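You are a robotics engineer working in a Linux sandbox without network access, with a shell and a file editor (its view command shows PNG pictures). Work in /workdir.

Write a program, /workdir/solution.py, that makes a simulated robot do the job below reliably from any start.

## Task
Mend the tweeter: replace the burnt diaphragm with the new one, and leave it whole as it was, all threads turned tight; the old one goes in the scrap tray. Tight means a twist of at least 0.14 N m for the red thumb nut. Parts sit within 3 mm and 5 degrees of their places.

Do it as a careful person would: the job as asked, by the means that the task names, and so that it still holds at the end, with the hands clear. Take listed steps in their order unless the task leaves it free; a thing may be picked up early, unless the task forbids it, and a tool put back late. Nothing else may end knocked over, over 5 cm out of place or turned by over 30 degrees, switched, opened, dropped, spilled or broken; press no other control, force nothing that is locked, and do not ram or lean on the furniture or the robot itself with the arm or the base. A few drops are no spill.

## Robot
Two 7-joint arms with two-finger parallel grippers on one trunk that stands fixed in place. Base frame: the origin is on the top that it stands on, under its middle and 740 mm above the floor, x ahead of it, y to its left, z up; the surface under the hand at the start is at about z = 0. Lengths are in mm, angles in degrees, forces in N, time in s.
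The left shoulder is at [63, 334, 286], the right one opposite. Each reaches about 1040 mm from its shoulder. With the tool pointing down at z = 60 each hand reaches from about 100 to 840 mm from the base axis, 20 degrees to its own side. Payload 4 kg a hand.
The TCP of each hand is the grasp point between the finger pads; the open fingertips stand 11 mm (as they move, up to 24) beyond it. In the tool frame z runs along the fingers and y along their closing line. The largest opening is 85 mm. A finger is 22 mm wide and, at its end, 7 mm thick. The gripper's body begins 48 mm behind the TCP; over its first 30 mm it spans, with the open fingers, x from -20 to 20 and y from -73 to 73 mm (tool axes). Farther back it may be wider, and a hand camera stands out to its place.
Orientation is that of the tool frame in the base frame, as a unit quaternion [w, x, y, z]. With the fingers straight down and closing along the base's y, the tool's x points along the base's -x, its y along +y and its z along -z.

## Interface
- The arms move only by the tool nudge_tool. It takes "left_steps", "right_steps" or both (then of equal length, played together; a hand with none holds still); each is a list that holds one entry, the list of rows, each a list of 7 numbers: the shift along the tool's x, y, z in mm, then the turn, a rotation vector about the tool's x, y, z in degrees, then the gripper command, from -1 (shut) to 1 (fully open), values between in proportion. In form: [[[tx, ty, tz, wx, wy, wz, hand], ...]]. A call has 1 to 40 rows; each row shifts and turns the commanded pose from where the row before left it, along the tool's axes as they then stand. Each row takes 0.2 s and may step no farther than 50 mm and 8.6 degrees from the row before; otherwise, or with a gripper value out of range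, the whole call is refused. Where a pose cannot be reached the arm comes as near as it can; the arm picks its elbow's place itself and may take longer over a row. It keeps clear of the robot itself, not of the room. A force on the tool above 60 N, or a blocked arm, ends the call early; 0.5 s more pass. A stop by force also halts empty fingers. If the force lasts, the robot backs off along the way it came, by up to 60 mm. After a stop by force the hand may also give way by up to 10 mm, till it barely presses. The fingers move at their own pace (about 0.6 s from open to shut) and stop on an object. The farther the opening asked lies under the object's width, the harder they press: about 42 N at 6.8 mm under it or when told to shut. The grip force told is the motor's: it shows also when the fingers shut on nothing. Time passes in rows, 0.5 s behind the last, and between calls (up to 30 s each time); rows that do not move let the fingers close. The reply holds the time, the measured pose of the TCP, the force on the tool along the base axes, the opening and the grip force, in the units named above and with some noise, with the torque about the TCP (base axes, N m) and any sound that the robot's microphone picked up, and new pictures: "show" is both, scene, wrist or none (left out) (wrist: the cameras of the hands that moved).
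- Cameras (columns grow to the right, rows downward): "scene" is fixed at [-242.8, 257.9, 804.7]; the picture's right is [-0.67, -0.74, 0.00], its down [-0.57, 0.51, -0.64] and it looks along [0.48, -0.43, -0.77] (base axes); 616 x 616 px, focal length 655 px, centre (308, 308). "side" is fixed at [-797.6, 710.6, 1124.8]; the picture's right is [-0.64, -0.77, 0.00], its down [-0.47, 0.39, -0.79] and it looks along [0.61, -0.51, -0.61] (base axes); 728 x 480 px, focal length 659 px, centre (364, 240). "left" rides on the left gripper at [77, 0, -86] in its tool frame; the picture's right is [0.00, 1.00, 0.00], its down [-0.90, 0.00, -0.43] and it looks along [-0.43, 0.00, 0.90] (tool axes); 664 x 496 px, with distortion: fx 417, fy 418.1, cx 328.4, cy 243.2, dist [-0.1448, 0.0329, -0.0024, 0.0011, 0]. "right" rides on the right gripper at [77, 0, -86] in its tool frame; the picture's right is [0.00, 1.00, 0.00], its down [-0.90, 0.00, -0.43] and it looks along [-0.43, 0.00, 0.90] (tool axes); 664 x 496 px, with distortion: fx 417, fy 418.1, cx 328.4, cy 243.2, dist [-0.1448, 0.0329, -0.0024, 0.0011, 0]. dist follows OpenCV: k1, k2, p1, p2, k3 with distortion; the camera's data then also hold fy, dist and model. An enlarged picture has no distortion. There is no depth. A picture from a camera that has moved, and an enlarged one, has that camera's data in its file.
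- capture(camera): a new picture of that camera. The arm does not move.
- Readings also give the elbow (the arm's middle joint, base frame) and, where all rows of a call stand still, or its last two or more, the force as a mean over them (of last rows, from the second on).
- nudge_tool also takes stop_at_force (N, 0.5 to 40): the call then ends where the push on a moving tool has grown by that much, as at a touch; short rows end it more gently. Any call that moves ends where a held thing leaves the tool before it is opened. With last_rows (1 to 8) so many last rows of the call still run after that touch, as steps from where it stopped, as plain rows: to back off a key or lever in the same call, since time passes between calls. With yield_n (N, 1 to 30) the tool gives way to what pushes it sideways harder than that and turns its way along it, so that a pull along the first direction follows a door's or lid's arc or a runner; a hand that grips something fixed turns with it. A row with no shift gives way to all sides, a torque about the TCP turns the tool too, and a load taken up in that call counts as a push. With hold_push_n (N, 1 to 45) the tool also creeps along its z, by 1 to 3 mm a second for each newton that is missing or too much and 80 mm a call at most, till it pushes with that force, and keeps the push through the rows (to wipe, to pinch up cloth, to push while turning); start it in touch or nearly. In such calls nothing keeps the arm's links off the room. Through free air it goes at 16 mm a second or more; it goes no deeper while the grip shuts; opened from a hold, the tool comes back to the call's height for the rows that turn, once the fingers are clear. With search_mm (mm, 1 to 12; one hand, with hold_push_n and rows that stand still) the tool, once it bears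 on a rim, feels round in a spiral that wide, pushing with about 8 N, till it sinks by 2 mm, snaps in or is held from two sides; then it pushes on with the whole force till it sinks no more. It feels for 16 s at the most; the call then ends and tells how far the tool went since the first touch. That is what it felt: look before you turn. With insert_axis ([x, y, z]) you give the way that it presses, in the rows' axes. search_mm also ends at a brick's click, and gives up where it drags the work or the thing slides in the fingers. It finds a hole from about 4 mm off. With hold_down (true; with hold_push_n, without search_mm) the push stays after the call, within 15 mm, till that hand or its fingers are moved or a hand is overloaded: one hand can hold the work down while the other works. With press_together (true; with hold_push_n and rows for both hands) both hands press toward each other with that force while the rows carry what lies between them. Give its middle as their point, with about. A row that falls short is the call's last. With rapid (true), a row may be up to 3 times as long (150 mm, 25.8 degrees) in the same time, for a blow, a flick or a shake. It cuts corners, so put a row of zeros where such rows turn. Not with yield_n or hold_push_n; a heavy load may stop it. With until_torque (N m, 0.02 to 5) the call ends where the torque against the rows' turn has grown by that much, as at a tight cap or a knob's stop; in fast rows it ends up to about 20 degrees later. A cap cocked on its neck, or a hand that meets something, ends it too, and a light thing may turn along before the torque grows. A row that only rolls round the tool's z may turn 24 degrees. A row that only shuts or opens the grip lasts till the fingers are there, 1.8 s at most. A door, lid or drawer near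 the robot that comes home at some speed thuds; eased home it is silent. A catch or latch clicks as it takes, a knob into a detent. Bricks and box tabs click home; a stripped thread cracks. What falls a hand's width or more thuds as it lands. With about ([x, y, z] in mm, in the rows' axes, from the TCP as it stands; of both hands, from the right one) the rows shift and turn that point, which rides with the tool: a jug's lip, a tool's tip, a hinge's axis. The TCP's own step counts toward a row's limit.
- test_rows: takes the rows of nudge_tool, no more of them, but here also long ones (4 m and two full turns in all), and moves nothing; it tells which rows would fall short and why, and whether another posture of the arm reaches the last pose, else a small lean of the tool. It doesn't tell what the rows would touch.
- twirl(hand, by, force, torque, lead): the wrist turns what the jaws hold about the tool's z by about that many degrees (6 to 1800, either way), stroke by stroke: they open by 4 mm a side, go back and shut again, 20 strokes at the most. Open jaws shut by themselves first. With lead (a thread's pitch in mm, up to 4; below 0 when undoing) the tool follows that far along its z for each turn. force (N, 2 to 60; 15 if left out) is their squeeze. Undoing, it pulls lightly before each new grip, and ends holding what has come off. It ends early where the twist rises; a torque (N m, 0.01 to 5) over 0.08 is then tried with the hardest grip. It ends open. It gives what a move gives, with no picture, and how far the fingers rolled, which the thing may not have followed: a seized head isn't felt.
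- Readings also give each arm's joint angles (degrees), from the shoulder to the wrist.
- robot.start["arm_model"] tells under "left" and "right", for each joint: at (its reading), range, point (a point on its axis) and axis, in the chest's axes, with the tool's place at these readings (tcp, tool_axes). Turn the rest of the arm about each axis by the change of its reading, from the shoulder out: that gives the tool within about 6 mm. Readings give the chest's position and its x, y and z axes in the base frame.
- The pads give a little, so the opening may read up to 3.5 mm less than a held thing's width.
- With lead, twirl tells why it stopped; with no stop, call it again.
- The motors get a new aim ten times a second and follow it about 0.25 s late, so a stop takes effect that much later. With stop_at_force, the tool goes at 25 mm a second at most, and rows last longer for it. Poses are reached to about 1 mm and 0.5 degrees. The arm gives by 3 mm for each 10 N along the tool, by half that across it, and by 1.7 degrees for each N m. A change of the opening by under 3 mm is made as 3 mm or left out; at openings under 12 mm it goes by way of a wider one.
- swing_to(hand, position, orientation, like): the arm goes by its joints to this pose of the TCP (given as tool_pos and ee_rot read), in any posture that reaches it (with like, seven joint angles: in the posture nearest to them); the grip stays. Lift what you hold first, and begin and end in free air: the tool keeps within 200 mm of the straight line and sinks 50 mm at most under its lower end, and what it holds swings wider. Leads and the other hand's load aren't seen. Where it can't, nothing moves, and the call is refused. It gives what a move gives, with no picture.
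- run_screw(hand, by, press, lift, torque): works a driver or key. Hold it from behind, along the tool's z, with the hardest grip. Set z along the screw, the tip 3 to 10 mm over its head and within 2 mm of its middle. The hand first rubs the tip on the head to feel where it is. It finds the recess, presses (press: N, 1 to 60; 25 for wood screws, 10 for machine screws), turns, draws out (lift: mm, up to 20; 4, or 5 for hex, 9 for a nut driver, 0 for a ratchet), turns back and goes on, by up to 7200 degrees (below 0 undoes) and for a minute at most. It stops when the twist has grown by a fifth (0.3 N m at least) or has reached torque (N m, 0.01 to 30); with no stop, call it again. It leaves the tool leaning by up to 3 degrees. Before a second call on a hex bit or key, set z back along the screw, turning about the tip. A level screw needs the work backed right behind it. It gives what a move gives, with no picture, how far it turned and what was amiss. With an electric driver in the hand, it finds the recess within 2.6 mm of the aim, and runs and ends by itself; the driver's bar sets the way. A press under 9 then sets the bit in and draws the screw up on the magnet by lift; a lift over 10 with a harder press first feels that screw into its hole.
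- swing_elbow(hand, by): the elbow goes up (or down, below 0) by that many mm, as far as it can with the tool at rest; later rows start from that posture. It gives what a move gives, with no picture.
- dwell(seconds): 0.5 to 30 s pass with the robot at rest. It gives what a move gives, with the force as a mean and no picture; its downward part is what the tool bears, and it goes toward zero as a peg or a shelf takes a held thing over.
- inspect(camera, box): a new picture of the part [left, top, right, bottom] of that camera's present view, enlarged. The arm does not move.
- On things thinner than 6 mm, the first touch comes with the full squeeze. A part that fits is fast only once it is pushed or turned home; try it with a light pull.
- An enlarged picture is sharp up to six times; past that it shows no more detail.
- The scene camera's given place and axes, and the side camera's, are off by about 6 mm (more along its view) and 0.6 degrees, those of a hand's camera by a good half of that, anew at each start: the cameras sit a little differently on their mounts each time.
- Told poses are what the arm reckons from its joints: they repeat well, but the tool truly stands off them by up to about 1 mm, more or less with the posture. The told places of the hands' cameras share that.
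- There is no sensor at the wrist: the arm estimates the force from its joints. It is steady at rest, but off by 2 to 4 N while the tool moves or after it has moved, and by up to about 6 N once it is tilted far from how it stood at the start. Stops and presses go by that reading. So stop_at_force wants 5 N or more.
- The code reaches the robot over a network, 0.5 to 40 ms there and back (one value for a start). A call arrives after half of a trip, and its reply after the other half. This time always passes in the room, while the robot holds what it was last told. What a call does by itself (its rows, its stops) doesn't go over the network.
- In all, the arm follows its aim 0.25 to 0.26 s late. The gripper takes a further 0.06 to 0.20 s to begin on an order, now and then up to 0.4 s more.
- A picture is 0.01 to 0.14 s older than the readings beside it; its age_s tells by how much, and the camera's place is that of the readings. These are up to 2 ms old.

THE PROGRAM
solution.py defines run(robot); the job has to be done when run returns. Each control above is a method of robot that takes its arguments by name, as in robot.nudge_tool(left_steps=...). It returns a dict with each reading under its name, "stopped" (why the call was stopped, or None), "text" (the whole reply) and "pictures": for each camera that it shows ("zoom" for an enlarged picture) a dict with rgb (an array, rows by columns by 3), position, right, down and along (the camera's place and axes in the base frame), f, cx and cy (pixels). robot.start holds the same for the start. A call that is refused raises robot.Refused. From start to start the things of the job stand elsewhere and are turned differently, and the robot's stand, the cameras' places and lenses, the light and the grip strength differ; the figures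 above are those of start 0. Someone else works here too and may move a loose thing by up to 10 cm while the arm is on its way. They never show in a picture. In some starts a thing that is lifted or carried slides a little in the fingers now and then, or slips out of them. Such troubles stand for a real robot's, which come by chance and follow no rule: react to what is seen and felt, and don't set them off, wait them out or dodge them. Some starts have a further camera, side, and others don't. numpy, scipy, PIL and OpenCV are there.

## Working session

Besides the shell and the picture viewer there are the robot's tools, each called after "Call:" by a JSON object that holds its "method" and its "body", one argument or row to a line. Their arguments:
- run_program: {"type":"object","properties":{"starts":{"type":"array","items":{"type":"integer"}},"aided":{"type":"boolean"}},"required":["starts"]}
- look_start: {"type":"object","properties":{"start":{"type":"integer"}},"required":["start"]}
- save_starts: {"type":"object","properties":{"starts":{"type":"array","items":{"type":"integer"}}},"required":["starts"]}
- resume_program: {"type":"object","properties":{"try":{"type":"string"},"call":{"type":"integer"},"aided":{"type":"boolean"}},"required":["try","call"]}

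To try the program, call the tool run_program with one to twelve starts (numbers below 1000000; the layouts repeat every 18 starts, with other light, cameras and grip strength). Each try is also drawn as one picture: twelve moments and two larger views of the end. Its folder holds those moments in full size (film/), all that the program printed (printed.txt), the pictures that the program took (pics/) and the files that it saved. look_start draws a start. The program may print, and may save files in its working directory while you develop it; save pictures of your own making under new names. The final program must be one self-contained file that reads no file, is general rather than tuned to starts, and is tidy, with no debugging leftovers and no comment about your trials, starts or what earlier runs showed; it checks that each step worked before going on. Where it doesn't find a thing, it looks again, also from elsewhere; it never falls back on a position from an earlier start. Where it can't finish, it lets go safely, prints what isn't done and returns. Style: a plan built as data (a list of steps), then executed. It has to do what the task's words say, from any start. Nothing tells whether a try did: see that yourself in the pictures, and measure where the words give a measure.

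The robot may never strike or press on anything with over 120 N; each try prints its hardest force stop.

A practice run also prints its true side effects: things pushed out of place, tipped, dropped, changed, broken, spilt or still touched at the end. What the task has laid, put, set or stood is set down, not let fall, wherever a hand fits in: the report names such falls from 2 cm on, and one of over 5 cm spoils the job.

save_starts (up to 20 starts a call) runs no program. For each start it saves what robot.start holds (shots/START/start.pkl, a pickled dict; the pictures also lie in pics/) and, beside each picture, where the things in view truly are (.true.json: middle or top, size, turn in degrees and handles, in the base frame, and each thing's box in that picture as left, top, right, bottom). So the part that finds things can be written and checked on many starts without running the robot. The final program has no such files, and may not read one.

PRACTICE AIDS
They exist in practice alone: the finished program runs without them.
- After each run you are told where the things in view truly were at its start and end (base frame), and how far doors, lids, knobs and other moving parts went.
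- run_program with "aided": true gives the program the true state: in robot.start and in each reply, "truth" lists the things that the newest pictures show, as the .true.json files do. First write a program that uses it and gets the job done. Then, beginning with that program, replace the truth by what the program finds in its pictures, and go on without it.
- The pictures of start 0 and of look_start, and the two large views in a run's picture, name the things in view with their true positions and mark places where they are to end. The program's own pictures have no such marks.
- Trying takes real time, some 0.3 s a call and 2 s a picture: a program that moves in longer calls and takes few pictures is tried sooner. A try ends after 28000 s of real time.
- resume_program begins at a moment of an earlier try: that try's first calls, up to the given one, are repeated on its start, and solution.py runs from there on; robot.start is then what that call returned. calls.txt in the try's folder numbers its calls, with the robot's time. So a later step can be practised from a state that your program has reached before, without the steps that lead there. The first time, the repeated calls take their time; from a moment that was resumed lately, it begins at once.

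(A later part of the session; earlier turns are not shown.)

Call:
{"method": "run_program", "body": {
  "starts": [18,20,21,22,23,25,26,27,29,30,31,33],
  "aided": true
}}

```text
start 18: the program ran to its end; ended at 967 s after 454 calls; force stops 0; side effects: none; picture: runs/011_start18/film.png
truly, at the start (base frame, mm): tweeter magnet middle [172.0, -103.0, 43.0], turned -114.0 degrees; new diaphragm middle [213.0, -371.0, 18.0], turned -137.0 degrees; tweeter cover middle [172.0, -103.0, 75.0], turned -114.0 degrees; red thumb nut middle [152.0, -148.0, 85.0], turned -114.0 degrees; red thumb nut middle [192.0, -58.0, 85.0], turned -114.0 degrees; scrap tray top [205.0, 139.0, 4.0], turned -117.0 degrees; tweeter leaflet middle [476.0, -6.0, 133.0], turned -78.0 degrees; spares board middle [229.0, -302.0, 4.0], turned -80.0 degrees; scrap tray middle [205.0, 139.0, 15.0], turned -117.0 degrees; teal t-shirt middle [380.0, -582.0, 48.0], its own corners (two of the hem, then the upper outer ends) [[372.0, -488.0, 7.0], [400.0, -592.0, 6.0], [251.0, -501.0, 16.0], [440.0, -513.0, 5.0]], the middle of its top edge [348.0, -692.0, 9.0], 12% lying open
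truly, at the end (base frame, mm): tweeter magnet middle [172.0, -103.0, 43.0], turned -115.0 degrees; new diaphragm middle [172.0, -103.0, 59.0], turned -114.0 degrees; tweeter cover middle [172.0, -104.0, 75.0], turned -115.0 degrees; red thumb nut middle [152.0, -148.0, 85.0], turned 84.0 degrees; red thumb nut middle [192.0, -58.0, 85.0], turned 78.0 degrees; burnt diaphragm middle [205.0, 140.0, 14.0], turned -53.0 degrees; scrap tray top [205.0, 139.0, 4.0], turned -117.0 degrees; scrap tray middle [205.0, 139.0, 15.0], turned -117.0 degrees; tweeter leaflet middle [476.0, -6.0, 133.0], turned -78.0 degrees; teal t-shirt middle [380.0, -582.0, 48.0], its own corners (two of the hem, then the upper outer ends) [[372.0, -488.0, 7.0], [400.0, -592.0, 6.0], [251.0, -501.0, 16.0], [440.0, -513.0, 5.0]], the middle of its top edge [348.0, -692.0, 9.0], 12% lying open; spares board middle [229.0, -302.0, 4.0], turned -80.0 degrees
323   the burnt diaphragm is not where it was put
458     land 0.90
489     land 0.77
526     land 0.73
562     land 0.10
708     land -0.10
967 The tweeter is mended.
sim 967 wall 1748 cpu 45 calls 454

start 20: the program ran to its end; ended at 760 s after 405 calls; force stops 0; side effects: none; picture: runs/011_start20/film.png
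truly, at the start (base frame, mm): tweeter magnet middle [396.0, -60.0, 43.0], turned -59.0 degrees; new diaphragm middle [635.0, -45.0, 18.0], turned 85.0 degrees; tweeter cover middle [396.0, -60.0, 75.0], turned -59.0 degrees; red thumb nut middle [422.0, -102.0, 85.0], turned -59.0 degrees; red thumb nut middle [370.0, -18.0, 85.0], turned -59.0 degrees; scrap tray top [176.0, -116.0, 4.0], turned -20.0 degrees; tweeter leaflet middle [449.0, 158.0, 133.0], turned -4.0 degrees; spares board middle [688.0, -59.0, 4.0], turned 0.0 degrees
truly, at the end (base frame, mm): tweeter magnet middle [396.0, -61.0, 43.0], turned -58.0 degrees; new diaphragm middle [396.0, -61.0, 59.0], turned -178.0 degrees; tweeter cover middle [397.0, -61.0, 75.0], turned -59.0 degrees; red thumb nut middle [422.0, -102.0, 85.0], turned 154.0 degrees; red thumb nut middle [370.0, -19.0, 85.0], turned 139.0 degrees; burnt diaphragm middle [178.0, -118.0, 14.0], turned -105.0 degrees; scrap tray top [176.0, -116.0, 4.0], turned -20.0 degrees; cable reeler supply drum middle [220.0, 630.0, 290.0], turned to 0.0 degrees (shut 0.0, open 360.0); scrap tray middle [176.0, -116.0, 15.0], turned -20.0 degrees; tweeter leaflet middle [449.0, 158.0, 133.0], turned -4.0 degrees
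truly, parts that move: cable reeler supply drum turns from 0 (shut) to 360 (open) degrees: 0 at the start, 0 to 0 on the way, 0 at the end; cable reeler crank turns from 0 (shut) to 360 (open) degrees: 0 at the start, 0 to 0 on the way, 0 at the end
366     land 0.45
400     land -0.03
439     land -0.09
472     land -inf
481     land -0.09
629     land 0.20
760 The tweeter is mended.
sim 760 wall 1521 cpu 33 calls 405

start 21: the program ran to its end; ended at 733 s after 394 calls; force stops 0; side effects: none; picture: runs/011_start21/film.png
truly, at the start (base frame, mm): tweeter magnet middle [409.0, -186.0, 43.0], turned 9.0 degrees; new diaphragm middle [568.0, -106.0, 18.0], turned -143.0 degrees; tweeter cover middle [409.0, -186.0, 75.0], turned 9.0 degrees; red thumb nut middle [458.0, -179.0, 85.0], turned 9.0 degrees; red thumb nut middle [361.0, -194.0, 85.0], turned 9.0 degrees; scrap tray top [146.0, -101.0, 4.0], turned 10.0 degrees; tweeter leaflet middle [338.0, 136.0, 133.0], turned 1.0 degrees; spares board middle [623.0, -132.0, 4.0], turned 5.0 degrees
truly, at the end (base frame, mm): tweeter magnet middle [409.0, -187.0, 43.0], turned 8.0 degrees; new diaphragm middle [409.0, -186.0, 60.0], turned -158.0 degrees; tweeter cover middle [410.0, -187.0, 75.0], turned 8.0 degrees; red thumb nut middle [458.0, -180.0, 85.0], turned -160.0 degrees; red thumb nut middle [361.0, -194.0, 85.0], turned -130.0 degrees; burnt diaphragm middle [143.0, -88.0, 14.0], turned 85.0 degrees; scrap tray top [146.0, -101.0, 4.0], turned 10.0 degrees; scrap tray middle [146.0, -101.0, 15.0], turned 10.0 degrees; tweeter leaflet middle [338.0, 136.0, 133.0], turned 1.0 degrees; spares board middle [623.0, -132.0, 4.0], turned 5.0 degrees
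354     land 0.31
385     land 0.89
423     land -0.09
458     land 0.49
605     land 0.40
732 The tweeter is mended.
sim 732 wall 1379 cpu 31 calls 394

start 22: the program ran to its end; ended at 794 s after 407 calls; force stops 0; side effects: none; picture: runs/011_start22/film.png
truly, at the start (base frame, mm): tweeter magnet middle [212.0, -113.0, 43.0], turned -36.0 degrees; new diaphragm middle [309.0, -390.0, 18.0], turned -112.0 degrees; tweeter cover middle [212.0, -113.0, 75.0], turned -36.0 degrees; red thumb nut middle [252.0, -142.0, 85.0], turned -36.0 degrees; red thumb nut middle [173.0, -84.0, 85.0], turned -36.0 degrees; scrap tray top [267.0, 125.0, 4.0], turned -104.0 degrees; tweeter leaflet middle [522.0, -132.0, 133.0], turned -90.0 degrees; scrap tray middle [267.0, 125.0, 15.0], turned -104.0 degrees; spares board middle [277.0, -361.0, 4.0], turned -70.0 degrees; teal t-shirt middle [380.0, -582.0, 48.0], its own corners (two of the hem, then the upper outer ends) [[372.0, -488.0, 7.0], [400.0, -592.0, 6.0], [251.0, -501.0, 16.0], [440.0, -513.0, 5.0]], the middle of its top edge [348.0, -692.0, 9.0], 12% lying open
truly, at the end (base frame, mm): tweeter magnet middle [212.0, -113.0, 43.0], turned -37.0 degrees; new diaphragm middle [212.0, -114.0, 60.0], turned -78.0 degrees; tweeter cover middle [213.0, -114.0, 75.0], turned -37.0 degrees; red thumb nut middle [252.0, -143.0, 85.0], turned 170.0 degrees; red thumb nut middle [173.0, -84.0, 85.0], turned 142.0 degrees; burnt diaphragm middle [269.0, 123.0, 14.0], turned -45.0 degrees; scrap tray top [267.0, 125.0, 4.0], turned -104.0 degrees; scrap tray middle [267.0, 125.0, 15.0], turned -104.0 degrees; blue shorts middle [103.0, -593.0, 90.0], its own corners (two of the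 hem, then the upper outer ends) [[123.0, -549.0, 67.0], [-26.0, -567.0, 25.0], [-7.0, -662.0, 33.0], [136.0, -669.0, 24.0]], the middle of its top edge [35.0, -605.0, 40.0], 18% lying open; tweeter leaflet middle [522.0, -132.0, 133.0], turned -90.0 degrees; beige shorts middle [100.0, -584.0, 30.0], its own corners (two of the hem, then the upper outer ends) [[109.0, -538.0, 5.0], [-23.0, -548.0, 5.0], [-20.0, -652.0, 9.0], [129.0, -677.0, 6.0]], the middle of its top edge [23.0, -604.0, 5.0], 18% lying open; teal t-shirt middle [380.0, -582.0, 48.0], its own corners (two of the hem, then the upper outer ends) [[372.0, -488.0, 7.0], [400.0, -592.0, 6.0], [251.0, -501.0, 16.0], [440.0, -513.0, 5.0]], the middle of its top edge [348.0, -692.0, 9.0], 12% lying open
382     land 0.88
412     land 0.87
452     land -0.10
485     land 1.30
634     land 0.20
794 The tweeter is mended.
sim 794 wall 1560 cpu 33 calls 407

start 23: the program ran to its end; ended at 849 s after 433 calls; force stops 0; side effects: none; picture: runs/011_start23/film.png
truly, at the start (base frame, mm): tweeter magnet middle [457.0, -64.0, 43.0], turned -73.0 degrees; new diaphragm middle [660.0, -24.0, 15.0], turned 118.0 degrees; tweeter cover middle [457.0, -64.0, 75.0], turned -73.0 degrees; red thumb nut middle [472.0, -111.0, 85.0], turned -73.0 degrees; red thumb nut middle [442.0, -17.0, 85.0], turned -73.0 degrees; scrap tray top [167.0, -122.0, 4.0], turned -29.0 degrees; tweeter leaflet middle [367.0, 190.0, 133.0], turned -7.0 degrees; spares board middle [654.0, -109.0, 4.0], turned 9.0 degrees
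truly, at the end (base frame, mm): tweeter magnet middle [457.0, -64.0, 43.0], turned -73.0 degrees; new diaphragm middle [457.0, -64.0, 59.0], turned -163.0 degrees; tweeter cover middle [458.0, -65.0, 75.0], turned -73.0 degrees; red thumb nut middle [472.0, -111.0, 85.0], turned 131.0 degrees; red thumb nut middle [442.0, -17.0, 85.0], turned 116.0 degrees; burnt diaphragm middle [166.0, -121.0, 14.0], turned -116.0 degrees; scrap tray top [167.0, -122.0, 4.0], turned -29.0 degrees; cable reeler supply drum middle [220.0, 630.0, 290.0], turned to 0.0 degrees (shut 0.0, open 360.0); tweeter leaflet middle [367.0, 190.0, 133.0], turned -7.0 degrees; scrap tray middle [167.0, -122.0, 15.0], turned -29.0 degrees; spares board middle [654.0, -109.0, 4.0], turned 9.0 degrees
truly, parts that move: cable reeler supply drum turns from 0 (shut) to 360 (open) degrees: 0 at the start, 0 to 0 on the way, 0 at the end
363     land 1.36
396     land 3.49
406     land 4.59
416     land -0.14
435   the jaws did not close on the cover
498     land -0.11
532     land 0.10
692     land 1.90
848 The tweeter is mended.
sim 848 wall 1601 cpu 57 calls 433

start 25: the program ran to its end; ended at 469 s after 325 calls; force stops 0; side effects: none; picture: runs/011_start25/film.png
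truly, at the start (base frame, mm): tweeter magnet middle [173.0, -149.0, 43.0], turned -80.0 degrees; new diaphragm middle [190.0, -396.0, 14.0], turned -16.0 degrees; tweeter cover middle [173.0, -149.0, 75.0], turned -80.0 degrees; red thumb nut middle [182.0, -197.0, 85.0], turned -80.0 degrees; red thumb nut middle [165.0, -100.0, 85.0], turned -80.0 degrees; scrap tray top [264.0, 143.0, 4.0], turned -101.0 degrees; tweeter leaflet middle [557.0, -77.0, 133.0], turned -102.0 degrees; teal t-shirt middle [381.0, -582.0, 48.0], its own corners (two of the hem, then the upper outer ends) [[373.0, -488.0, 7.0], [400.0, -592.0, 6.0], [252.0, -501.0, 16.0], [440.0, -513.0, 5.0]], the middle of its top edge [349.0, -692.0, 9.0], 12% lying open; spares board middle [264.0, -332.0, 4.0], turned -94.0 degrees; scrap tray middle [264.0, 143.0, 15.0], turned -101.0 degrees; blue shorts middle [103.0, -593.0, 90.0], its own corners (two of the hem, then the upper outer ends) [[123.0, -549.0, 67.0], [-26.0, -567.0, 25.0], [-7.0, -662.0, 33.0], [136.0, -669.0, 24.0]], the middle of its top edge [35.0, -605.0, 40.0], 18% lying open
truly, at the end (base frame, mm): tweeter magnet middle [173.0, -149.0, 43.0], turned -80.0 degrees; new diaphragm middle [190.0, -396.0, 14.0], turned -16.0 degrees; tweeter cover middle [173.0, -150.0, 75.0], turned -81.0 degrees; red thumb nut middle [240.0, -62.0, 7.0], turned -9.0 degrees; red thumb nut middle [266.0, -216.0, 7.0], turned 7.0 degrees; scrap tray top [264.0, 143.0, 4.0], turned -101.0 degrees; spares board middle [264.0, -332.0, 4.0], turned -94.0 degrees; scrap tray middle [264.0, 143.0, 15.0], turned -101.0 degrees; tweeter leaflet middle [557.0, -77.0, 133.0], turned -102.0 degrees; blue shorts middle [103.0, -593.0, 90.0], its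 own corners (two of the hem, then the upper outer ends) [[123.0, -549.0, 67.0], [-26.0, -567.0, 25.0], [-7.0, -662.0, 33.0], [136.0, -669.0, 24.0]], the middle of its top edge [35.0, -605.0, 40.0], 18% lying open
279   the cover slipped out of the fingers
311   the right arm finds no way there
330   the left arm finds no way there
384   the right arm finds no way there
404   the left arm finds no way there
464   the right arm finds no way there
469 Not done: take off the cover; take off the clamp ring; put the burnt diaphragm in the scrap tray; seat the new diaphragm; put the clamp ring back; put the cover back; screw the first nut tight; screw the second nut tight; see that the burnt diaphragm is still in the tray; draw the hand back.
sim 469 wall 893 cpu 64 calls 325

start 26: the program ran to its end; ended at 771 s after 406 calls; force stops 0; side effects: none; picture: runs/011_start26/film.png
truly, at the start (base frame, mm): tweeter magnet middle [170.0, -95.0, 43.0], turned -112.0 degrees; new diaphragm middle [316.0, -264.0, 14.0], turned -95.0 degrees; tweeter cover middle [170.0, -95.0, 75.0], turned -112.0 degrees; red thumb nut middle [152.0, -141.0, 85.0], turned -112.0 degrees; red thumb nut middle [188.0, -50.0, 85.0], turned -112.0 degrees; scrap tray top [230.0, 129.0, 4.0], turned -77.0 degrees; tweeter leaflet middle [522.0, -27.0, 133.0], turned -85.0 degrees; teal t-shirt middle [381.0, -582.0, 48.0], its own corners (two of the hem, then the upper outer ends) [[373.0, -488.0, 7.0], [400.0, -592.0, 6.0], [252.0, -501.0, 16.0], [440.0, -513.0, 5.0]], the middle of its top edge [349.0, -692.0, 9.0], 12% lying open; spares board middle [252.0, -347.0, 4.0], turned -77.0 degrees; scrap tray middle [230.0, 129.0, 15.0], turned -77.0 degrees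; cable reeler supply drum middle [980.0, 130.0, 290.0], turned to 0.0 degrees (shut 0.0, open 360.0)
truly, at the end (base frame, mm): tweeter magnet middle [171.0, -95.0, 43.0], turned -112.0 degrees; new diaphragm middle [171.0, -95.0, 59.0], turned -142.0 degrees; tweeter cover middle [171.0, -95.0, 75.0], turned -112.0 degrees; red thumb nut middle [152.0, -140.0, 85.0], turned 35.0 degrees; red thumb nut middle [189.0, -50.0, 85.0], turned 73.0 degrees; burnt diaphragm middle [231.0, 129.0, 14.0], turned -50.0 degrees; scrap tray top [230.0, 129.0, 4.0], turned -77.0 degrees; scrap tray middle [230.0, 129.0, 15.0], turned -77.0 degrees; blue shorts middle [103.0, -593.0, 90.0], its own corners (two of the hem, then the upper outer ends) [[123.0, -549.0, 67.0], [-26.0, -567.0, 25.0], [-7.0, -662.0, 33.0], [136.0, -669.0, 24.0]], the middle of its top edge [35.0, -605.0, 40.0], 18% lying open; beige shorts middle [101.0, -583.0, 30.0], its own corners (two of the hem, then the upper outer ends) [[109.0, -538.0, 5.0], [-22.0, -548.0, 5.0], [-20.0, -652.0, 9.0], [129.0, -677.0, 6.0]], the middle of its top edge [23.0, -604.0, 5.0], 18% lying open; teal t-shirt middle [381.0, -582.0, 48.0], its own corners (two of the hem, then the upper outer ends) [[373.0, -488.0, 7.0], [400.0, -592.0, 6.0], [252.0, -501.0, 16.0], [440.0, -513.0, 5.0]], the middle of its top edge [349.0, -692.0, 9.0], 12% lying open; tweeter leaflet middle [522.0, -27.0, 133.0], turned -85.0 degrees
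truly, parts that move: cable reeler supply drum turns from 0 (shut) to 360 (open) degrees: 0 at the start, 0 to 0 on the way, 0 at the end
359     land 0.51
389     land 0.19
426     land 0.18
460     land 0.39
629     land 0.20
771 The tweeter is mended.
sim 771 wall 1477 cpu 35 calls 406

start 27: the program ran to its end; ended at 835 s after 419 calls; force stops 0; side effects: none; picture: runs/011_start27/film.png
truly, at the start (base frame, mm): tweeter magnet middle [197.0, -17.0, 43.0], turned -97.0 degrees; new diaphragm middle [239.0, -302.0, 18.0], turned 110.0 degrees; tweeter cover middle [197.0, -17.0, 75.0], turned -97.0 degrees; red thumb nut middle [191.0, -65.0, 85.0], turned -97.0 degrees; red thumb nut middle [203.0, 32.0, 85.0], turned -97.0 degrees; scrap tray top [202.0, 164.0, 4.0], turned -105.0 degrees; tweeter leaflet middle [536.0, 32.0, 133.0], turned -102.0 degrees; spares board middle [283.0, -274.0, 4.0], turned -79.0 degrees; scrap tray middle [202.0, 164.0, 15.0], turned -105.0 degrees
truly, at the end (base frame, mm): tweeter magnet middle [197.0, -15.0, 43.0], turned -97.0 degrees; new diaphragm middle [197.0, -15.0, 59.0], turned 83.0 degrees; tweeter cover middle [197.0, -16.0, 75.0], turned -96.0 degrees; red thumb nut middle [191.0, -64.0, 85.0], turned 115.0 degrees; red thumb nut middle [202.0, 33.0, 85.0], turned 74.0 degrees; burnt diaphragm middle [202.0, 161.0, 14.0], turned -49.0 degrees; scrap tray top [202.0, 163.0, 4.0], turned -105.0 degrees; scrap tray middle [202.0, 163.0, 15.0], turned -105.0 degrees; blue shorts middle [103.0, -593.0, 90.0], its own corners (two of the hem, then the upper outer ends) [[123.0, -549.0, 67.0], [-26.0, -567.0, 25.0], [-7.0, -662.0, 33.0], [136.0, -669.0, 24.0]], the middle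 of its top edge [35.0, -605.0, 40.0], 18% lying open; tweeter leaflet middle [536.0, 32.0, 133.0], turned -102.0 degrees; beige shorts middle [101.0, -583.0, 30.0], its own corners (two of the hem, then the upper outer ends) [[109.0, -538.0, 5.0], [-22.0, -548.0, 5.0], [-20.0, -652.0, 9.0], [129.0, -677.0, 6.0]], the middle of its top edge [23.0, -604.0, 5.0], 18% lying open; teal t-shirt middle [381.0, -582.0, 48.0], its own corners (two of the hem, then the upper outer ends) [[373.0, -488.0, 7.0], [400.0, -592.0, 6.0], [252.0, -501.0, 16.0], [440.0, -513.0, 5.0]], the middle of its top edge [349.0, -692.0, 9.0], 12% lying open
339   the burnt diaphragm is not where it was put
405     land 0.00
437     land 5.08
447     land 0.86
485     land -0.10
520     land 2.00
682     land 0.30
835 The tweeter is mended.
sim 835 wall 1591 cpu 37 calls 419

start 29: the program ran to its end; ended at 830 s after 474 calls; force stops 0; side effects: none; picture: runs/011_start29/film.png
truly, at the start (base frame, mm): tweeter magnet middle [429.0, -95.0, 43.0], turned -59.0 degrees; new diaphragm middle [598.0, -71.0, 16.0], turned 10.0 degrees; tweeter cover middle [429.0, -95.0, 75.0], turned -59.0 degrees; red thumb nut middle [455.0, -137.0, 85.0], turned -59.0 degrees; red thumb nut middle [404.0, -53.0, 85.0], turned -59.0 degrees; scrap tray top [232.0, -83.0, 4.0], turned -2.0 degrees; tweeter leaflet middle [451.0, 162.0, 133.0], turned -18.0 degrees; spares board middle [653.0, -143.0, 4.0], turned -21.0 degrees
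truly, at the end (base frame, mm): tweeter magnet middle [429.0, -95.0, 43.0], turned -59.0 degrees; new diaphragm middle [430.0, -95.0, 60.0], turned 105.0 degrees; tweeter cover middle [430.0, -95.0, 75.0], turned -60.0 degrees; red thumb nut middle [455.0, -137.0, 85.0], turned 176.0 degrees; red thumb nut middle [404.0, -53.0, 85.0], turned 129.0 degrees; burnt diaphragm middle [234.0, -80.0, 14.0], turned -124.0 degrees; scrap tray top [232.0, -83.0, 4.0], turned -2.0 degrees; cable reeler supply drum middle [220.0, 630.0, 290.0], turned to 0.0 degrees (shut 0.0, open 360.0); scrap tray middle [232.0, -83.0, 15.0], turned -2.0 degrees; tweeter leaflet middle [451.0, 162.0, 133.0], turned -18.0 degrees; cable reeler crank middle [656.0, 630.0, 302.0], turned to 0.0 degrees (shut 0.0, open 360.0); spares board middle [653.0, -143.0, 4.0], turned -21.0 degrees
truly, parts that move: cable reeler supply drum turns from 0 (shut) to 360 (open) degrees: 0 at the start, 0 to 0 on the way, 0 at the end; cable reeler crank turns from 0 (shut) to 360 (open) degrees: 0 at the start, 0 to 0 on the way, 0 at the end
362     land 2.36
396     land 5.87
406     land 5.46
415     land 4.97
425     land 5.51
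435     land 4.88
436   the clamp ring doesn't go into its seat
486     land 0.97
524     land 0.29
557     land -0.10
702     land 0.30
830 The tweeter is mended.
sim 830 wall 1586 cpu 42 calls 474

start 30: the program ran to its end; ended at 1114 s after 656 calls; force stops 0; side effects: none; picture: runs/011_start30/film.png
truly, at the start (base frame, mm): tweeter magnet middle [234.0, -159.0, 43.0], turned -104.0 degrees; new diaphragm middle [237.0, -382.0, 18.0], turned -11.0 degrees; tweeter cover middle [234.0, -159.0, 75.0], turned -104.0 degrees; red thumb nut middle [223.0, -207.0, 85.0], turned -104.0 degrees; red thumb nut middle [246.0, -111.0, 85.0], turned -104.0 degrees; scrap tray top [277.0, 154.0, 4.0], turned -68.0 degrees; tweeter leaflet middle [507.0, -35.0, 133.0], turned -83.0 degrees; teal t-shirt middle [381.0, -582.0, 48.0], its own corners (two of the hem, then the upper outer ends) [[373.0, -488.0, 7.0], [400.0, -592.0, 6.0], [252.0, -501.0, 16.0], [440.0, -513.0, 5.0]], the middle of its top edge [349.0, -692.0, 9.0], 12% lying open; spares board middle [262.0, -340.0, 4.0], turned -93.0 degrees; scrap tray middle [277.0, 154.0, 15.0], turned -68.0 degrees; cable reeler supply drum middle [980.0, 130.0, 290.0], turned to 0.0 degrees (shut 0.0, open 360.0)
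truly, at the end (base frame, mm): tweeter magnet middle [235.0, -158.0, 43.0], turned -104.0 degrees; new diaphragm middle [235.0, -158.0, 60.0], turned -53.0 degrees; tweeter cover middle [235.0, -159.0, 75.0], turned -105.0 degrees; red thumb nut middle [222.0, -206.0, 85.0], turned 103.0 degrees; red thumb nut middle [247.0, -111.0, 85.0], turned 86.0 degrees; burnt diaphragm middle [277.0, 156.0, 14.0], turned -39.0 degrees; scrap tray top [277.0, 154.0, 4.0], turned -68.0 degrees; blue shorts middle [103.0, -593.0, 90.0], its own corners (two of the hem, then the upper outer ends) [[123.0, -549.0, 67.0], [-26.0, -567.0, 25.0], [-7.0, -662.0, 33.0], [136.0, -669.0, 24.0]], the middle of its top edge [35.0, -605.0, 40.0], 18% lying open; tweeter leaflet middle [507.0, -35.0, 133.0], turned -83.0 degrees; spares board middle [262.0, -340.0, 4.0], turned -93.0 degrees; scrap tray middle [277.0, 154.0, 15.0], turned -68.0 degrees; beige shorts middle [101.0, -583.0, 30.0], its own corners (two of the hem, then the upper outer ends) [[109.0, -538.0, 5.0], [-22.0, -548.0, 5.0], [-20.0, -652.0, 9.0], [129.0, -677.0, 6.0]], the middle of its top edge [23.0, -604.0, 5.0], 18% lying open; teal t-shirt middle [381.0, -582.0, 48.0], its own corners (two of the hem, then the upper outer ends) [[373.0, -488.0, 7.0], [400.0, -592.0, 6.0], [252.0, -501.0, 16.0], [440.0, -513.0, 5.0]], the middle of its top edge [349.0, -692.0, 9.0], 12% lying open
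truly, parts that move: cable reeler supply drum turns from 0 (shut) to 360 (open) degrees: 0 at the start, 0 to 0 on the way, 0 at the end
408     land 1.28
440     land 0.78
477     land 29.29
491     land 28.99
504     land 29.19
517     land 28.79
530     land 29.49
531   the cover doesn't go into its seat
584     land 29.31
597     land 29.07
610     land 28.57
623     land 28.16
637     land 28.46
638   the cover doesn't go into its seat
689     land 28.79
703     land 29.72
716     land 29.51
728     land 28.91
742     land 29.00
743   the cover doesn't go into its seat
796     land 0.11
829     land 0.69
978     land 0.39
1114 The tweeter is mended.
sim 1114 wall 2037 cpu 127 calls 656

start 31: the program ran to its end; ended at 785 s after 394 calls; force stops 0; side effects: none; picture: runs/011_start31/film.png
truly, at the start (base frame, mm): tweeter magnet middle [479.0, -47.0, 43.0], turned 31.0 degrees; new diaphragm middle [716.0, -148.0, 18.0], turned 58.0 degrees; tweeter cover middle [479.0, -47.0, 75.0], turned 31.0 degrees; red thumb nut middle [521.0, -22.0, 85.0], turned 31.0 degrees; red thumb nut middle [437.0, -72.0, 85.0], turned 31.0 degrees; scrap tray top [188.0, -107.0, 4.0], turned 3.0 degrees; tweeter leaflet middle [411.0, 202.0, 133.0], turned 16.0 degrees; scrap tray middle [188.0, -107.0, 15.0], turned 3.0 degrees
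truly, at the end (base frame, mm): tweeter magnet middle [480.0, -46.0, 43.0], turned 31.0 degrees; new diaphragm middle [479.0, -47.0, 60.0], turned 74.0 degrees; tweeter cover middle [479.0, -46.0, 75.0], turned 32.0 degrees; red thumb nut middle [522.0, -21.0, 85.0], turned -144.0 degrees; red thumb nut middle [438.0, -72.0, 85.0], turned -114.0 degrees; burnt diaphragm middle [189.0, -108.0, 14.0], turned 59.0 degrees; scrap tray top [188.0, -107.0, 4.0], turned 3.0 degrees; cable reeler supply drum middle [220.0, 630.0, 290.0], turned to 0.0 degrees (shut 0.0, open 360.0); tweeter leaflet middle [411.0, 202.0, 133.0], turned 16.0 degrees; cable reeler crank middle [656.0, 630.0, 302.0], turned to 0.0 degrees (shut 0.0, open 360.0); scrap tray middle [188.0, -107.0, 15.0], turned 3.0 degrees; spares board middle [670.0, -95.0, 4.0], turned 0.0 degrees
truly, parts that move: cable reeler supply drum turns from 0 (shut) to 360 (open) degrees: 0 at the start, 0 to 0 on the way, 0 at the end; cable reeler crank turns from 0 (shut) to 360 (open) degrees: 0 at the start, 0 to 0 on the way, 0 at the end
378     land 0.41
410     land 1.48
447     land -0.21
484     land 0.41
650     land 0.09
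785 The tweeter is mended.
sim 785 wall 1471 cpu 32 calls 394

start 33: the program ran to its end; ended at 627 s after 410 calls; force stops 0; side effects: none; picture: runs/011_start33/film.png
truly, at the start (base frame, mm): tweeter magnet middle [418.0, -41.0, 43.0], turned 37.0 degrees; new diaphragm middle [614.0, -20.0, 15.0], turned -167.0 degrees; tweeter cover middle [418.0, -41.0, 75.0], turned 37.0 degrees; red thumb nut middle [458.0, -11.0, 85.0], turned 37.0 degrees; red thumb nut middle [379.0, -70.0, 85.0], turned 37.0 degrees; scrap tray top [187.0, -113.0, 4.0], turned -25.0 degrees; tweeter leaflet middle [404.0, 166.0, 133.0], turned 0.0 degrees; spares board middle [698.0, -67.0, 4.0], turned 11.0 degrees; scrap tray middle [187.0, -113.0, 15.0], turned -25.0 degrees
truly, at the end (base frame, mm): tweeter magnet middle [418.0, -39.0, 43.0], turned 38.0 degrees; new diaphragm middle [418.0, -39.0, 60.0], turned -159.0 degrees; tweeter cover middle [418.0, -39.0, 75.0], turned 38.0 degrees; red thumb nut middle [457.0, -9.0, 90.0], turned -36.0 degrees; red thumb nut middle [325.0, -76.0, 7.0], turned 121.0 degrees; burnt diaphragm middle [193.0, -100.0, 14.0], turned 59.0 degrees; scrap tray top [187.0, -113.0, 4.0], turned -25.0 degrees; tweeter leaflet middle [404.0, 166.0, 133.0], turned 0.0 degrees; cable reeler supply drum middle [220.0, 630.0, 290.0], turned to 0.0 degrees (shut 0.0, open 360.0); spares board middle [698.0, -67.0, 4.0], turned 11.0 degrees; scrap tray middle [187.0, -113.0, 15.0], turned -25.0 degrees
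truly, parts that move: cable reeler supply drum turns from 0 (shut) to 360 (open) degrees: 0 at the start, 0 to 0 on the way, 0 at the end
356     land 1.39
386     land 0.87
422     land 0.01
458     land 2.19
469   the first nut slipped out of the fingers
508   the first nut slipped out of the fingers
531   the first nut slipped out of the fingers
566   the first nut slipped out of the fingers
601   the first nut slipped out of the fingers
626   the first nut slipped out of the fingers
627 Not done: screw the first nut tight; screw the second nut tight; see that the burnt diaphragm is still in the tray; draw the hand back.
sim 627 wall 1179 cpu 49 calls 410
```

```bash
cd /workdir; cat > w/lg <<'E'
#!/bin/bash
# lg RUN t0 t1 [all]
awk -v a=$2 -v b=$3 '$1>=a && $1<=b' /workdir/runs/$1/log.txt | if [ -z "$4" ]; then grep -v "    nudge\|    pic\|    test"; else grep -v "    pic"; fi | sed 's/  */ /g; s/, /,/g; s/ q \[[^]]*\]//' | cut -c1-${W:-170}
E
chmod +x w/lg; w/lg 011_start33 440 512 all
```

```text
 441.3 #271 nudge r 1 [359.1,-121.2,27.7] F [1.3,-0.3,0.7] g 21.2 25.0 
 442.2 #272 nudge r 2 [358.6,-121.4,38.2] F [1.5,-0.5,0.1] g 21.2 24.2 
 445.7 #274 nudge r 13 [460.0,-11.6,142.0] F [1.7,-0.7,0.9] g 21.2 25.2 
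 445.7 #274 approach right [457.4 -10.3 141.7] twist 0 lean 0
 445.7 #276 ends (-160,160)
 451.9 #278 nudge r 27 [464.2,-9.2,141.2] F [1.4,-1.6,0.6] g 21.2 25.1 
 451.9 #278 approach right [462. -8.6 141.7] twist 160 lean 0
 451.9 #278 >check_grip [0.54,0.0,27.7] yaw 11.2 tilt 0.2 at [463.86,-9.4,113.5] yaw -172.6 tilt 0.2
 451.9 #279 refine NUT [463.34,-9.09,113.49] yaw -172.6 tilt 0.2 match 0.87
 451.9 #279 grip [0.2,0.53,28.71] yaw 11.2 tilt 0.2 lean -0.2 at [464.02,-8.79,112.49] yaw -172.6 tilt 0.2
 451.9 #279 TRUE red thumb nut [465.0,-9.0,118.0] -87.0 0 [111.0,124.0]
 451.9 #279 TRUE red thumb nut [325.0,-76.0,7.0] 121.0 0 [0.0,13.0]
 451.9 #280 refine mate [419.42,-39.49,0.0] yaw 37.2 tilt 0.0 match 0.82
 451.9 #280 line_up [458.71,-10.33,112.71] az -161.2
 451.9 #280 TRUE tweeter magnet [419.0,-40.0,43.0] 37.0 0 [0.0,86.0]
 451.9 #280 TRUE red thumb nut [465.0,-10.0,118.0] -87.0 0 [111.0,124.0]
 451.9 #280 TRUE red thumb nut [325.0,-76.0,7.0] 121.0 0 [0.0,13.0]
 452.9 #281 nudge r 1 [460.9,-11.3,141.6] F [1.6,-0.7,0.0] g 21.2 24.8 
 454.2 #282 nudge r 4 [458.9,-10.6,126.6] F [0.7,-1.7,-0.3] g 21.2 25.2 
 455.1 #283 nudge r 2 [458.0,-10.4,122.0] F [1.6,-1.4,0.5] g 21.2 25.4 
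 455.8 #284 nudge r 1 [459.2,-10.0,119.2] F [0.9,-1.8,-0.4] g 21.2 25.0 
 456.5 #285 nudge r 1 [459.3,-10.1,116.7] F [0.3,-0.7,1.5] g 21.2 25.1 
 457.9 #286 nudge r 4 [458.8,-10.6,114.9] F [0.3,0.1,-3.6] g 21.2 25.4 TOUCH 
 457.9 #286 lower 2.19
 457.9 #286 ** land 2.19
 466.4 #287 nudge r 40 [458.4,-10.5,113.0] F [-0.8,0.2,-0.5] g 21.2 24.8 
 467.3 #288 nudge r 2 [458.6,-10.6,112.9] F [-0.8,2.5,-0.4] g 21.2 25.0 
 468.0 #289 nudge r 1 [458.6,-10.6,112.9] F [1.3,4.3,-7.4] g 21.2 24.7 
 468.0 #289 pull True
 469.0 #290 nudge r 2 [459.9,-11.7,132.3] F [1.5,-0.9,-0.2] g 14.5 0.0 ['stopped in row 2 (right hand): the held thing left the tool; the commanded pose is now the measur
 469.0 #290 ** the first nut slipped out of the fingers
 469.9 #291 nudge r 1 [459.9,-11.6,132.6] F [1.4,-1.7,0.0] g 24.5 0.0 
 470.8 #292 nudge r 2 [459.7,-11.8,159.7] F [0.6,-0.5,0.9] g 24.5 0.0 
 470.8 #292 >pick_upright first nut
 470.8 #292 >reach_for first nut
 470.8 #292 >find first nut
 477.6 #294 nudge r 29 [408.7,-50.8,328.2] F [2.1,-0.9,0.3] g 85.2 0.0 
 477.6 #294 approach right [408.6 -50.7 328. ] twist -0 lean 25
 477.6 #295 spot_part [('0.93',[324.0,-74.0,0.0],0),('0.85',[468.0,-2.0,0.0],0),('0.61',[495.0,121.0,0.0],0)]
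 477.6 #295 spot_part [('0.85',[342.0,-65.0,66.0],0),('0.84',[465.0,-8.0,66.0],0),('0.64',[486.0,97.0,66.0],0)]
 477.6 #295 >examine first nut [459.56,-11.41,103.59] yaw -132.6 tilt 0.4
 481.1 #297 nudge r 12 [458.4,-7.3,93.8] F [0.4,-1.2,0.0] g 85.2 0.0 
 481.1 #297 approach right [458.9 -7.9 94.3] twist -0 lean 0
 486.0 #300 nudge r 20 [467.4,9.5,93.9] F [1.3,-1.0,-0.1] g 85.2 0.0 
 486.0 #300 approach right [467.4 8.8 94.3] twist -121 lean 0
 486.0 #301 lying NUT from [468. -2. 8.] [459.0,1.0,10.0] yaw 0.0 tilt 0.0 match 0.00
 486.0 #301 TRUE red thumb nut [459.0,-13.0,90.0] -47.0 0 [83.0,96.0]
 486.0 #301 TRUE red thumb nut [325.0,-76.0,7.0] 121.0 0 [0.0,13.0]
 486.0 #301 >examine first nut [459.56,-11.41,103.59] yaw -132.6 tilt 0.4
 491.4 #303 nudge r 20 [455.2,-13.2,171.5] F [2.1,-0.7,0.6] g 85.2 0.0 
 491.4 #303 approach right [455.9 -13.9 172.3] twist -0 lean 0
 495.4 #306 nudge r 16 [460.2,2.6,172.1] F [-0.1,0.1,1.0] g 85.2 0.0 
 495.4 #306 approach right [460.8 2. 172.3] twist -101 lean 0
 495.4 #307 lying NUT from [465. -8. 86.] [459.39,-11.35,83.08] yaw -0.1 tilt 1.2 match 0.97
 495.4 #307 TRUE red thumb nut [459.0,-13.0,90.0] -47.0 0 [83.0,96.0]
 495.4 #307 TRUE red thumb nut [325.0,-76.0,7.0] 121.0 0 [0.0,13.0]
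 501.3 #309 nudge r 16 [459.4,-12.0,155.3] F [0.8,1.2,1.1] g 34.0 0.2 
 501.3 #309 approach right [459.4 -11.3 111.3] twist 0 lean 0
 501.3 #309 >measure first nut [459.39,-11.35,83.08] yaw -0.1 tilt 0.0
 501.3 #310 refine NUT [459.03,-11.52,83.08] yaw -0.1 tilt 0.0 match 0.99
 501.3 #310 TRUE red thumb nut [459.0,-13.0,90.0] -47.0 0 [83.0,96.0]
 501.3 #310 TRUE red thumb nut [325.0,-76.0,7.0] 121.0 0 [0.0,13.0]
 503.4 #311 nudge r 8 [459.4,-11.5,118.2] F [1.2,-0.3,0.9] g 34.0 0.0 
 504.3 #312 nudge r 2 [458.6,-10.8,111.3] F [2.5,-0.7,0.6] g 34.0 0.1 
 505.4 #313 nudge r 1 [459.7,-12.2,111.6] F [2.0,-3.1,0.5] g 21.9 28.2 
 506.4 #314 nudge r 2 [457.6,-12.4,114.2] F [2.9,-1.8,-15.3] g 21.9 28.9 
 507.6 #316 nudge r 3 [458.6,-9.2,158.3] F [1.4,-1.1,0.2] g 13.9 0.1 ['stopped in row 3 (right hand): the held thing left the tool; the commanded pose is now the measured
 507.6 #316 ** the first nut slipped out of the fingers
 508.5 #317 nudge r 1 [458.6,-9.2,158.2] F [1.2,-0.4,-0.9] g 24.0 0.1 
 509.2 #318 nudge r 1 [458.6,-9.1,160.3] F [1.8,0.0,-1.5] g 24.0 0.0 
 509.2 #318 >pick_upright first nut
 509.2 #318 >reach_for first nut
 509.2 #318 >find first nut
 511.8 #320 nudge r 9 [407.8,-48.4,328.3] F [1.8,-0.2,0.6] g 85.2 0.0 
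 511.8 #320 approach right [407.8 -48.7 328. ] twist -0 lean 25
 511.8 #321 spot_part [('0.93',[324.0,-74.0,0.0],0),('0.84',[468.0,-2.0,0.0],0),('0.61',[498.0,121.0,0.0],0)]
 511.8 #321 spot_part [('0.85',[342.0,-65.0,66.0],0),('0.84',[465.0,-8.0,66.0],0),('0.63',[486.0,97.0,66.0],0)]
 511.8 #321 >examine first nut [458.57,-9.27,129.78] yaw 0.0 tilt 0.1
```

```bash
cd /workdir; W=200 w/lg 011_start25 262 335 all | head -60
```

```text
 262.2 #128 nudge l 10 [239.4,-61.6,71.8] F [1.3,0.6,-1.3] g 21.1 38.8 
 262.2 #128 approach left [240. -62.2 28.5] twist -20 lean 0
 264.3 #129 nudge l 8 [240.5,-62.6,36.5] F [1.4,1.7,-2.1] g 21.1 38.3 
 266.0 #130 nudge l 9 [240.0,-62.5,28.9] F [2.8,-0.5,-0.1] g 21.1 38.8 TOUCH 
 266.0 #130 lower 0.40
 266.0 #130 let_go second nut [239.86,-62.32,0.4] yaw 81.7 tilt 0.3
 267.1 #131 nudge l 1 [240.0,-62.6,28.8] F [2.7,-0.4,-0.5] g 34.3 0.0 
 268.3 #132 nudge l 3 [240.5,-62.2,74.2] F [1.7,1.2,0.2] g 34.3 0.1 
 268.3 #132 ** 5. take off the cover
 268.3 #132 >reach_for cover
 272.5 #134 nudge l 17 [173.9,-149.4,152.0] F [-0.7,1.6,0.1] g 42.5 0.0 
 272.5 #134 approach left [ 173.9 -149.1 107. ] twist 86 lean 0
 272.5 #134 >measure cover [173.94,-149.07,56.0] yaw 99.8 tilt 0.0
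 272.5 #135 refine COVER [173.37,-149.81,56.0] yaw 99.8 tilt 0.0 match 0.79
 272.5 #135 TRUE tweeter cover [173.0,-149.0,75.0] -80.0 0 [56.0,94.0]
 274.9 #136 nudge l 8 [173.1,-150.2,114.4] F [-0.5,0.6,0.9] g 42.5 0.0 
 276.0 #137 nudge l 3 [172.8,-149.4,107.0] F [0.6,2.4,1.6] g 42.5 0.0 
 277.7 #138 nudge l 1 [172.9,-149.4,106.8] F [1.0,1.9,2.0] g 25.7 39.0 
 278.9 #139 nudge l 5 [173.3,-149.7,139.2] F [-0.9,2.4,-0.3] g 19.7 0.0 ['stopped in row 5 (left hand): the held thing left the tool; the commanded pose is now the measured one']
 278.9 #139 ** the cover slipped out of the fingers
 279.7 #140 nudge l 1 [173.2,-149.7,139.3] F [-0.4,1.8,-0.6] g 29.5 0.0 
 280.6 #141 nudge l 2 [173.1,-149.4,160.2] F [1.4,1.7,0.0] g 29.5 0.0 
 280.6 #141 >find cover
 284.9 #143 nudge l 18 [156.8,-87.0,328.8] F [0.3,1.3,-1.3] g 84.7 0.2 
 284.9 #143 approach left [157.1 -87.1 328.6] twist 0 lean 25
 284.9 #144 spot_part [('0.62',[75.0,-323.0,0.0],0),('0.61',[291.0,-302.0,0.0],0),('0.47',[237.0,-293.0,0.0],0)]
 284.9 #144 spot_part [('0.67',[264.0,-275.0,66.0],0),('0.66',[231.0,-278.0,66.0],0),('0.57',[87.0,-302.0,66.0],0)]
 289.0 #146 nudge l 16 [359.6,190.9,344.4] F [0.9,0.9,1.0] g 84.7 0.1 
 289.0 #146 approach left [359. 190.5 345. ] twist 0 lean 0
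 289.8 #147 nudge l 1 [359.3,190.4,344.3] F [0.9,0.7,1.1] g 84.7 0.1 
 295.9 #148 swing l 0 [332.5,456.9,450.2] F [-0.6,2.2,-0.1] g 84.7 0.1 
 296.7 #149 nudge r 1 [210.2,-589.7,450.0] F [-1.1,-1.1,-0.2] g 85.2 0.0 
 300.8 #150 swing r 0 [331.7,-203.2,380.4] F [-0.2,-1.8,1.6] g 85.2 0.1 
 304.8 #152 nudge r 16 [109.0,-149.3,328.8] F [-2.0,-0.7,-0.6] g 85.2 0.1 
 304.8 #152 approach right [ 109.4 -149. 329. ] twist -77 lean 25
 304.8 #154 refine mate [173.3,-152.38,-14.02] yaw 99.9 tilt 0.1 match 0.37
 304.8 #154 calib [0.01,0.04,-13.87,0.04,0.0,0.0] [173.49,-152.4,0.0] yaw 99.9 tilt 0.0 miss 0.2
 311.0 #157 nudge r 16 [169.0,-161.1,172.8] F [-0.5,-1.2,1.6] g 85.2 0.1 
 311.0 #157 approach right [ 169. -161.2 172.9] twist 0 lean 0
 311.0 #158 refine mate [176.6,-150.16,2.82] yaw 99.6 tilt 0.0 match 0.31
 311.0 #158 calib [-1.02,-1.65,-12.69,-0.04,-0.41,-0.03] [174.78,-148.71,0.0] yaw 99.7 tilt 0.0 miss 2.5
 311.0 #158 >examine cover [173.4,-149.67,88.4] yaw 99.8 tilt 0.3
 311.0 #159 test right hand would fall short: row 5,6,7,8,9,10 (row 5: joint 4 at its end (1 is at the shoulder); short by 19.0 mm and 2.0 degrees; no clear posture reaches
 311.0 #160 test right hand would fall short: row 12,13,14,15,16 (row 12: joint 4 at its end (1 is at the shoulder); short by 4.0 mm and 0.0 degrees; no clear posture reache
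 311.0 #161 test right hand would fall short: row 21,22,23,24 (row 21: joint 4 at its end (1 is at the shoulder); short by 7.0 mm and 1.0 degrees; no clear posture reaches th
 311.0 #162 test right hand would fall short: row 5,6,7,8,9,10 (row 5: joint 4 at its end (1 is at the shoulder); short by 18.0 mm and 5.0 degrees; no clear posture reaches
 311.0 #163 test right hand would fall short: row 12,13,14,15,16 (row 12: joint 4 at its end (1 is at the shoulder); short by 4.0 mm and 1.0 degrees; no clear posture reache
 311.0 #164 test right hand would fall short: row 21,22,23,24 (row 21: joint 4 at its end (1 is at the shoulder); short by 7.0 mm and 0.0 degrees; no clear posture reaches th
 311.0 #165 test right hand would fall short: row 12,13,14,15,16,17,18,19,20,21 (row 12: joint 4 at its end (1 is at the shoulder); short by 10.0 mm and 4.0 degrees; no
 311.0 #166 test right hand would fall short: row 16,17,18,19,20,21 (row 16: the arm would meet the robot's body; short by 6.0 mm and 2.0 degrees; no clear posture reaches 
 311.0 #167 test right hand would fall short: row 21,22,23,24 (row 21: the arm would meet the robot's body; short by 6.0 mm and 2.0 degrees; no clear posture reaches the last
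 311.0 #168 test right hand would fall short: row 5,6,7,8,9,10 (row 5: joint 4 at its end (1 is at the shoulder); short by 18.0 mm and 3.0 degrees; no clear posture reaches
 311.0 #169 test right hand would fall short: row 12,13,14,15,16 (row 12: joint 4 at its end (1 is at the shoulder); short by 5.0 mm and 1.0 degrees; no clear posture reache
 311.0 #170 test right hand would fall short: row 21,22,23,24 (row 21: joint 4 at its end (1 is at the shoulder); short by 7.0 mm and 0.0 degrees; no clear posture reaches th
 311.0 #171 test right hand would fall short: row 9,10,11,12,13,14,15,16,17,18 (row 9: joint 4 at its end (1 is at the shoulder); short by 7.0 mm and 2.0 degrees; no cl
 311.0 #172 test right hand would fall short: row 14,15,16,17,18 (row 14: joint 4 at its end (1 is at the shoulder); short by 5.0 mm and 1.0 degrees; no clear posture reache
 311.0 #173 test right hand would fall short: row 21,22,23,24 (row 21: the arm would meet the robot's body; short by 10.0 mm and 2.0 degrees; no clear posture reaches the las
 311.0 #174 test right hand would fall short: row 14,15,16,17,18,19,20,21,22,23,24 (row 14: joint 4 at its end (1 is at the shoulder); short by 10.0 mm and 4.0 degrees
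 311.0 #175 test right hand would fall short: row 19,20,21,22,23,24 (row 19: the arm would meet the robot's body; short by 9.0 mm and 4.0 degrees; no clear posture reaches 
 311.0 #176 test right hand would fall short: row 21,22,23,24 (row 21: the arm would meet the robot's body; short by 3.0 mm and 1.0 degrees; no clear posture reaches the last
```

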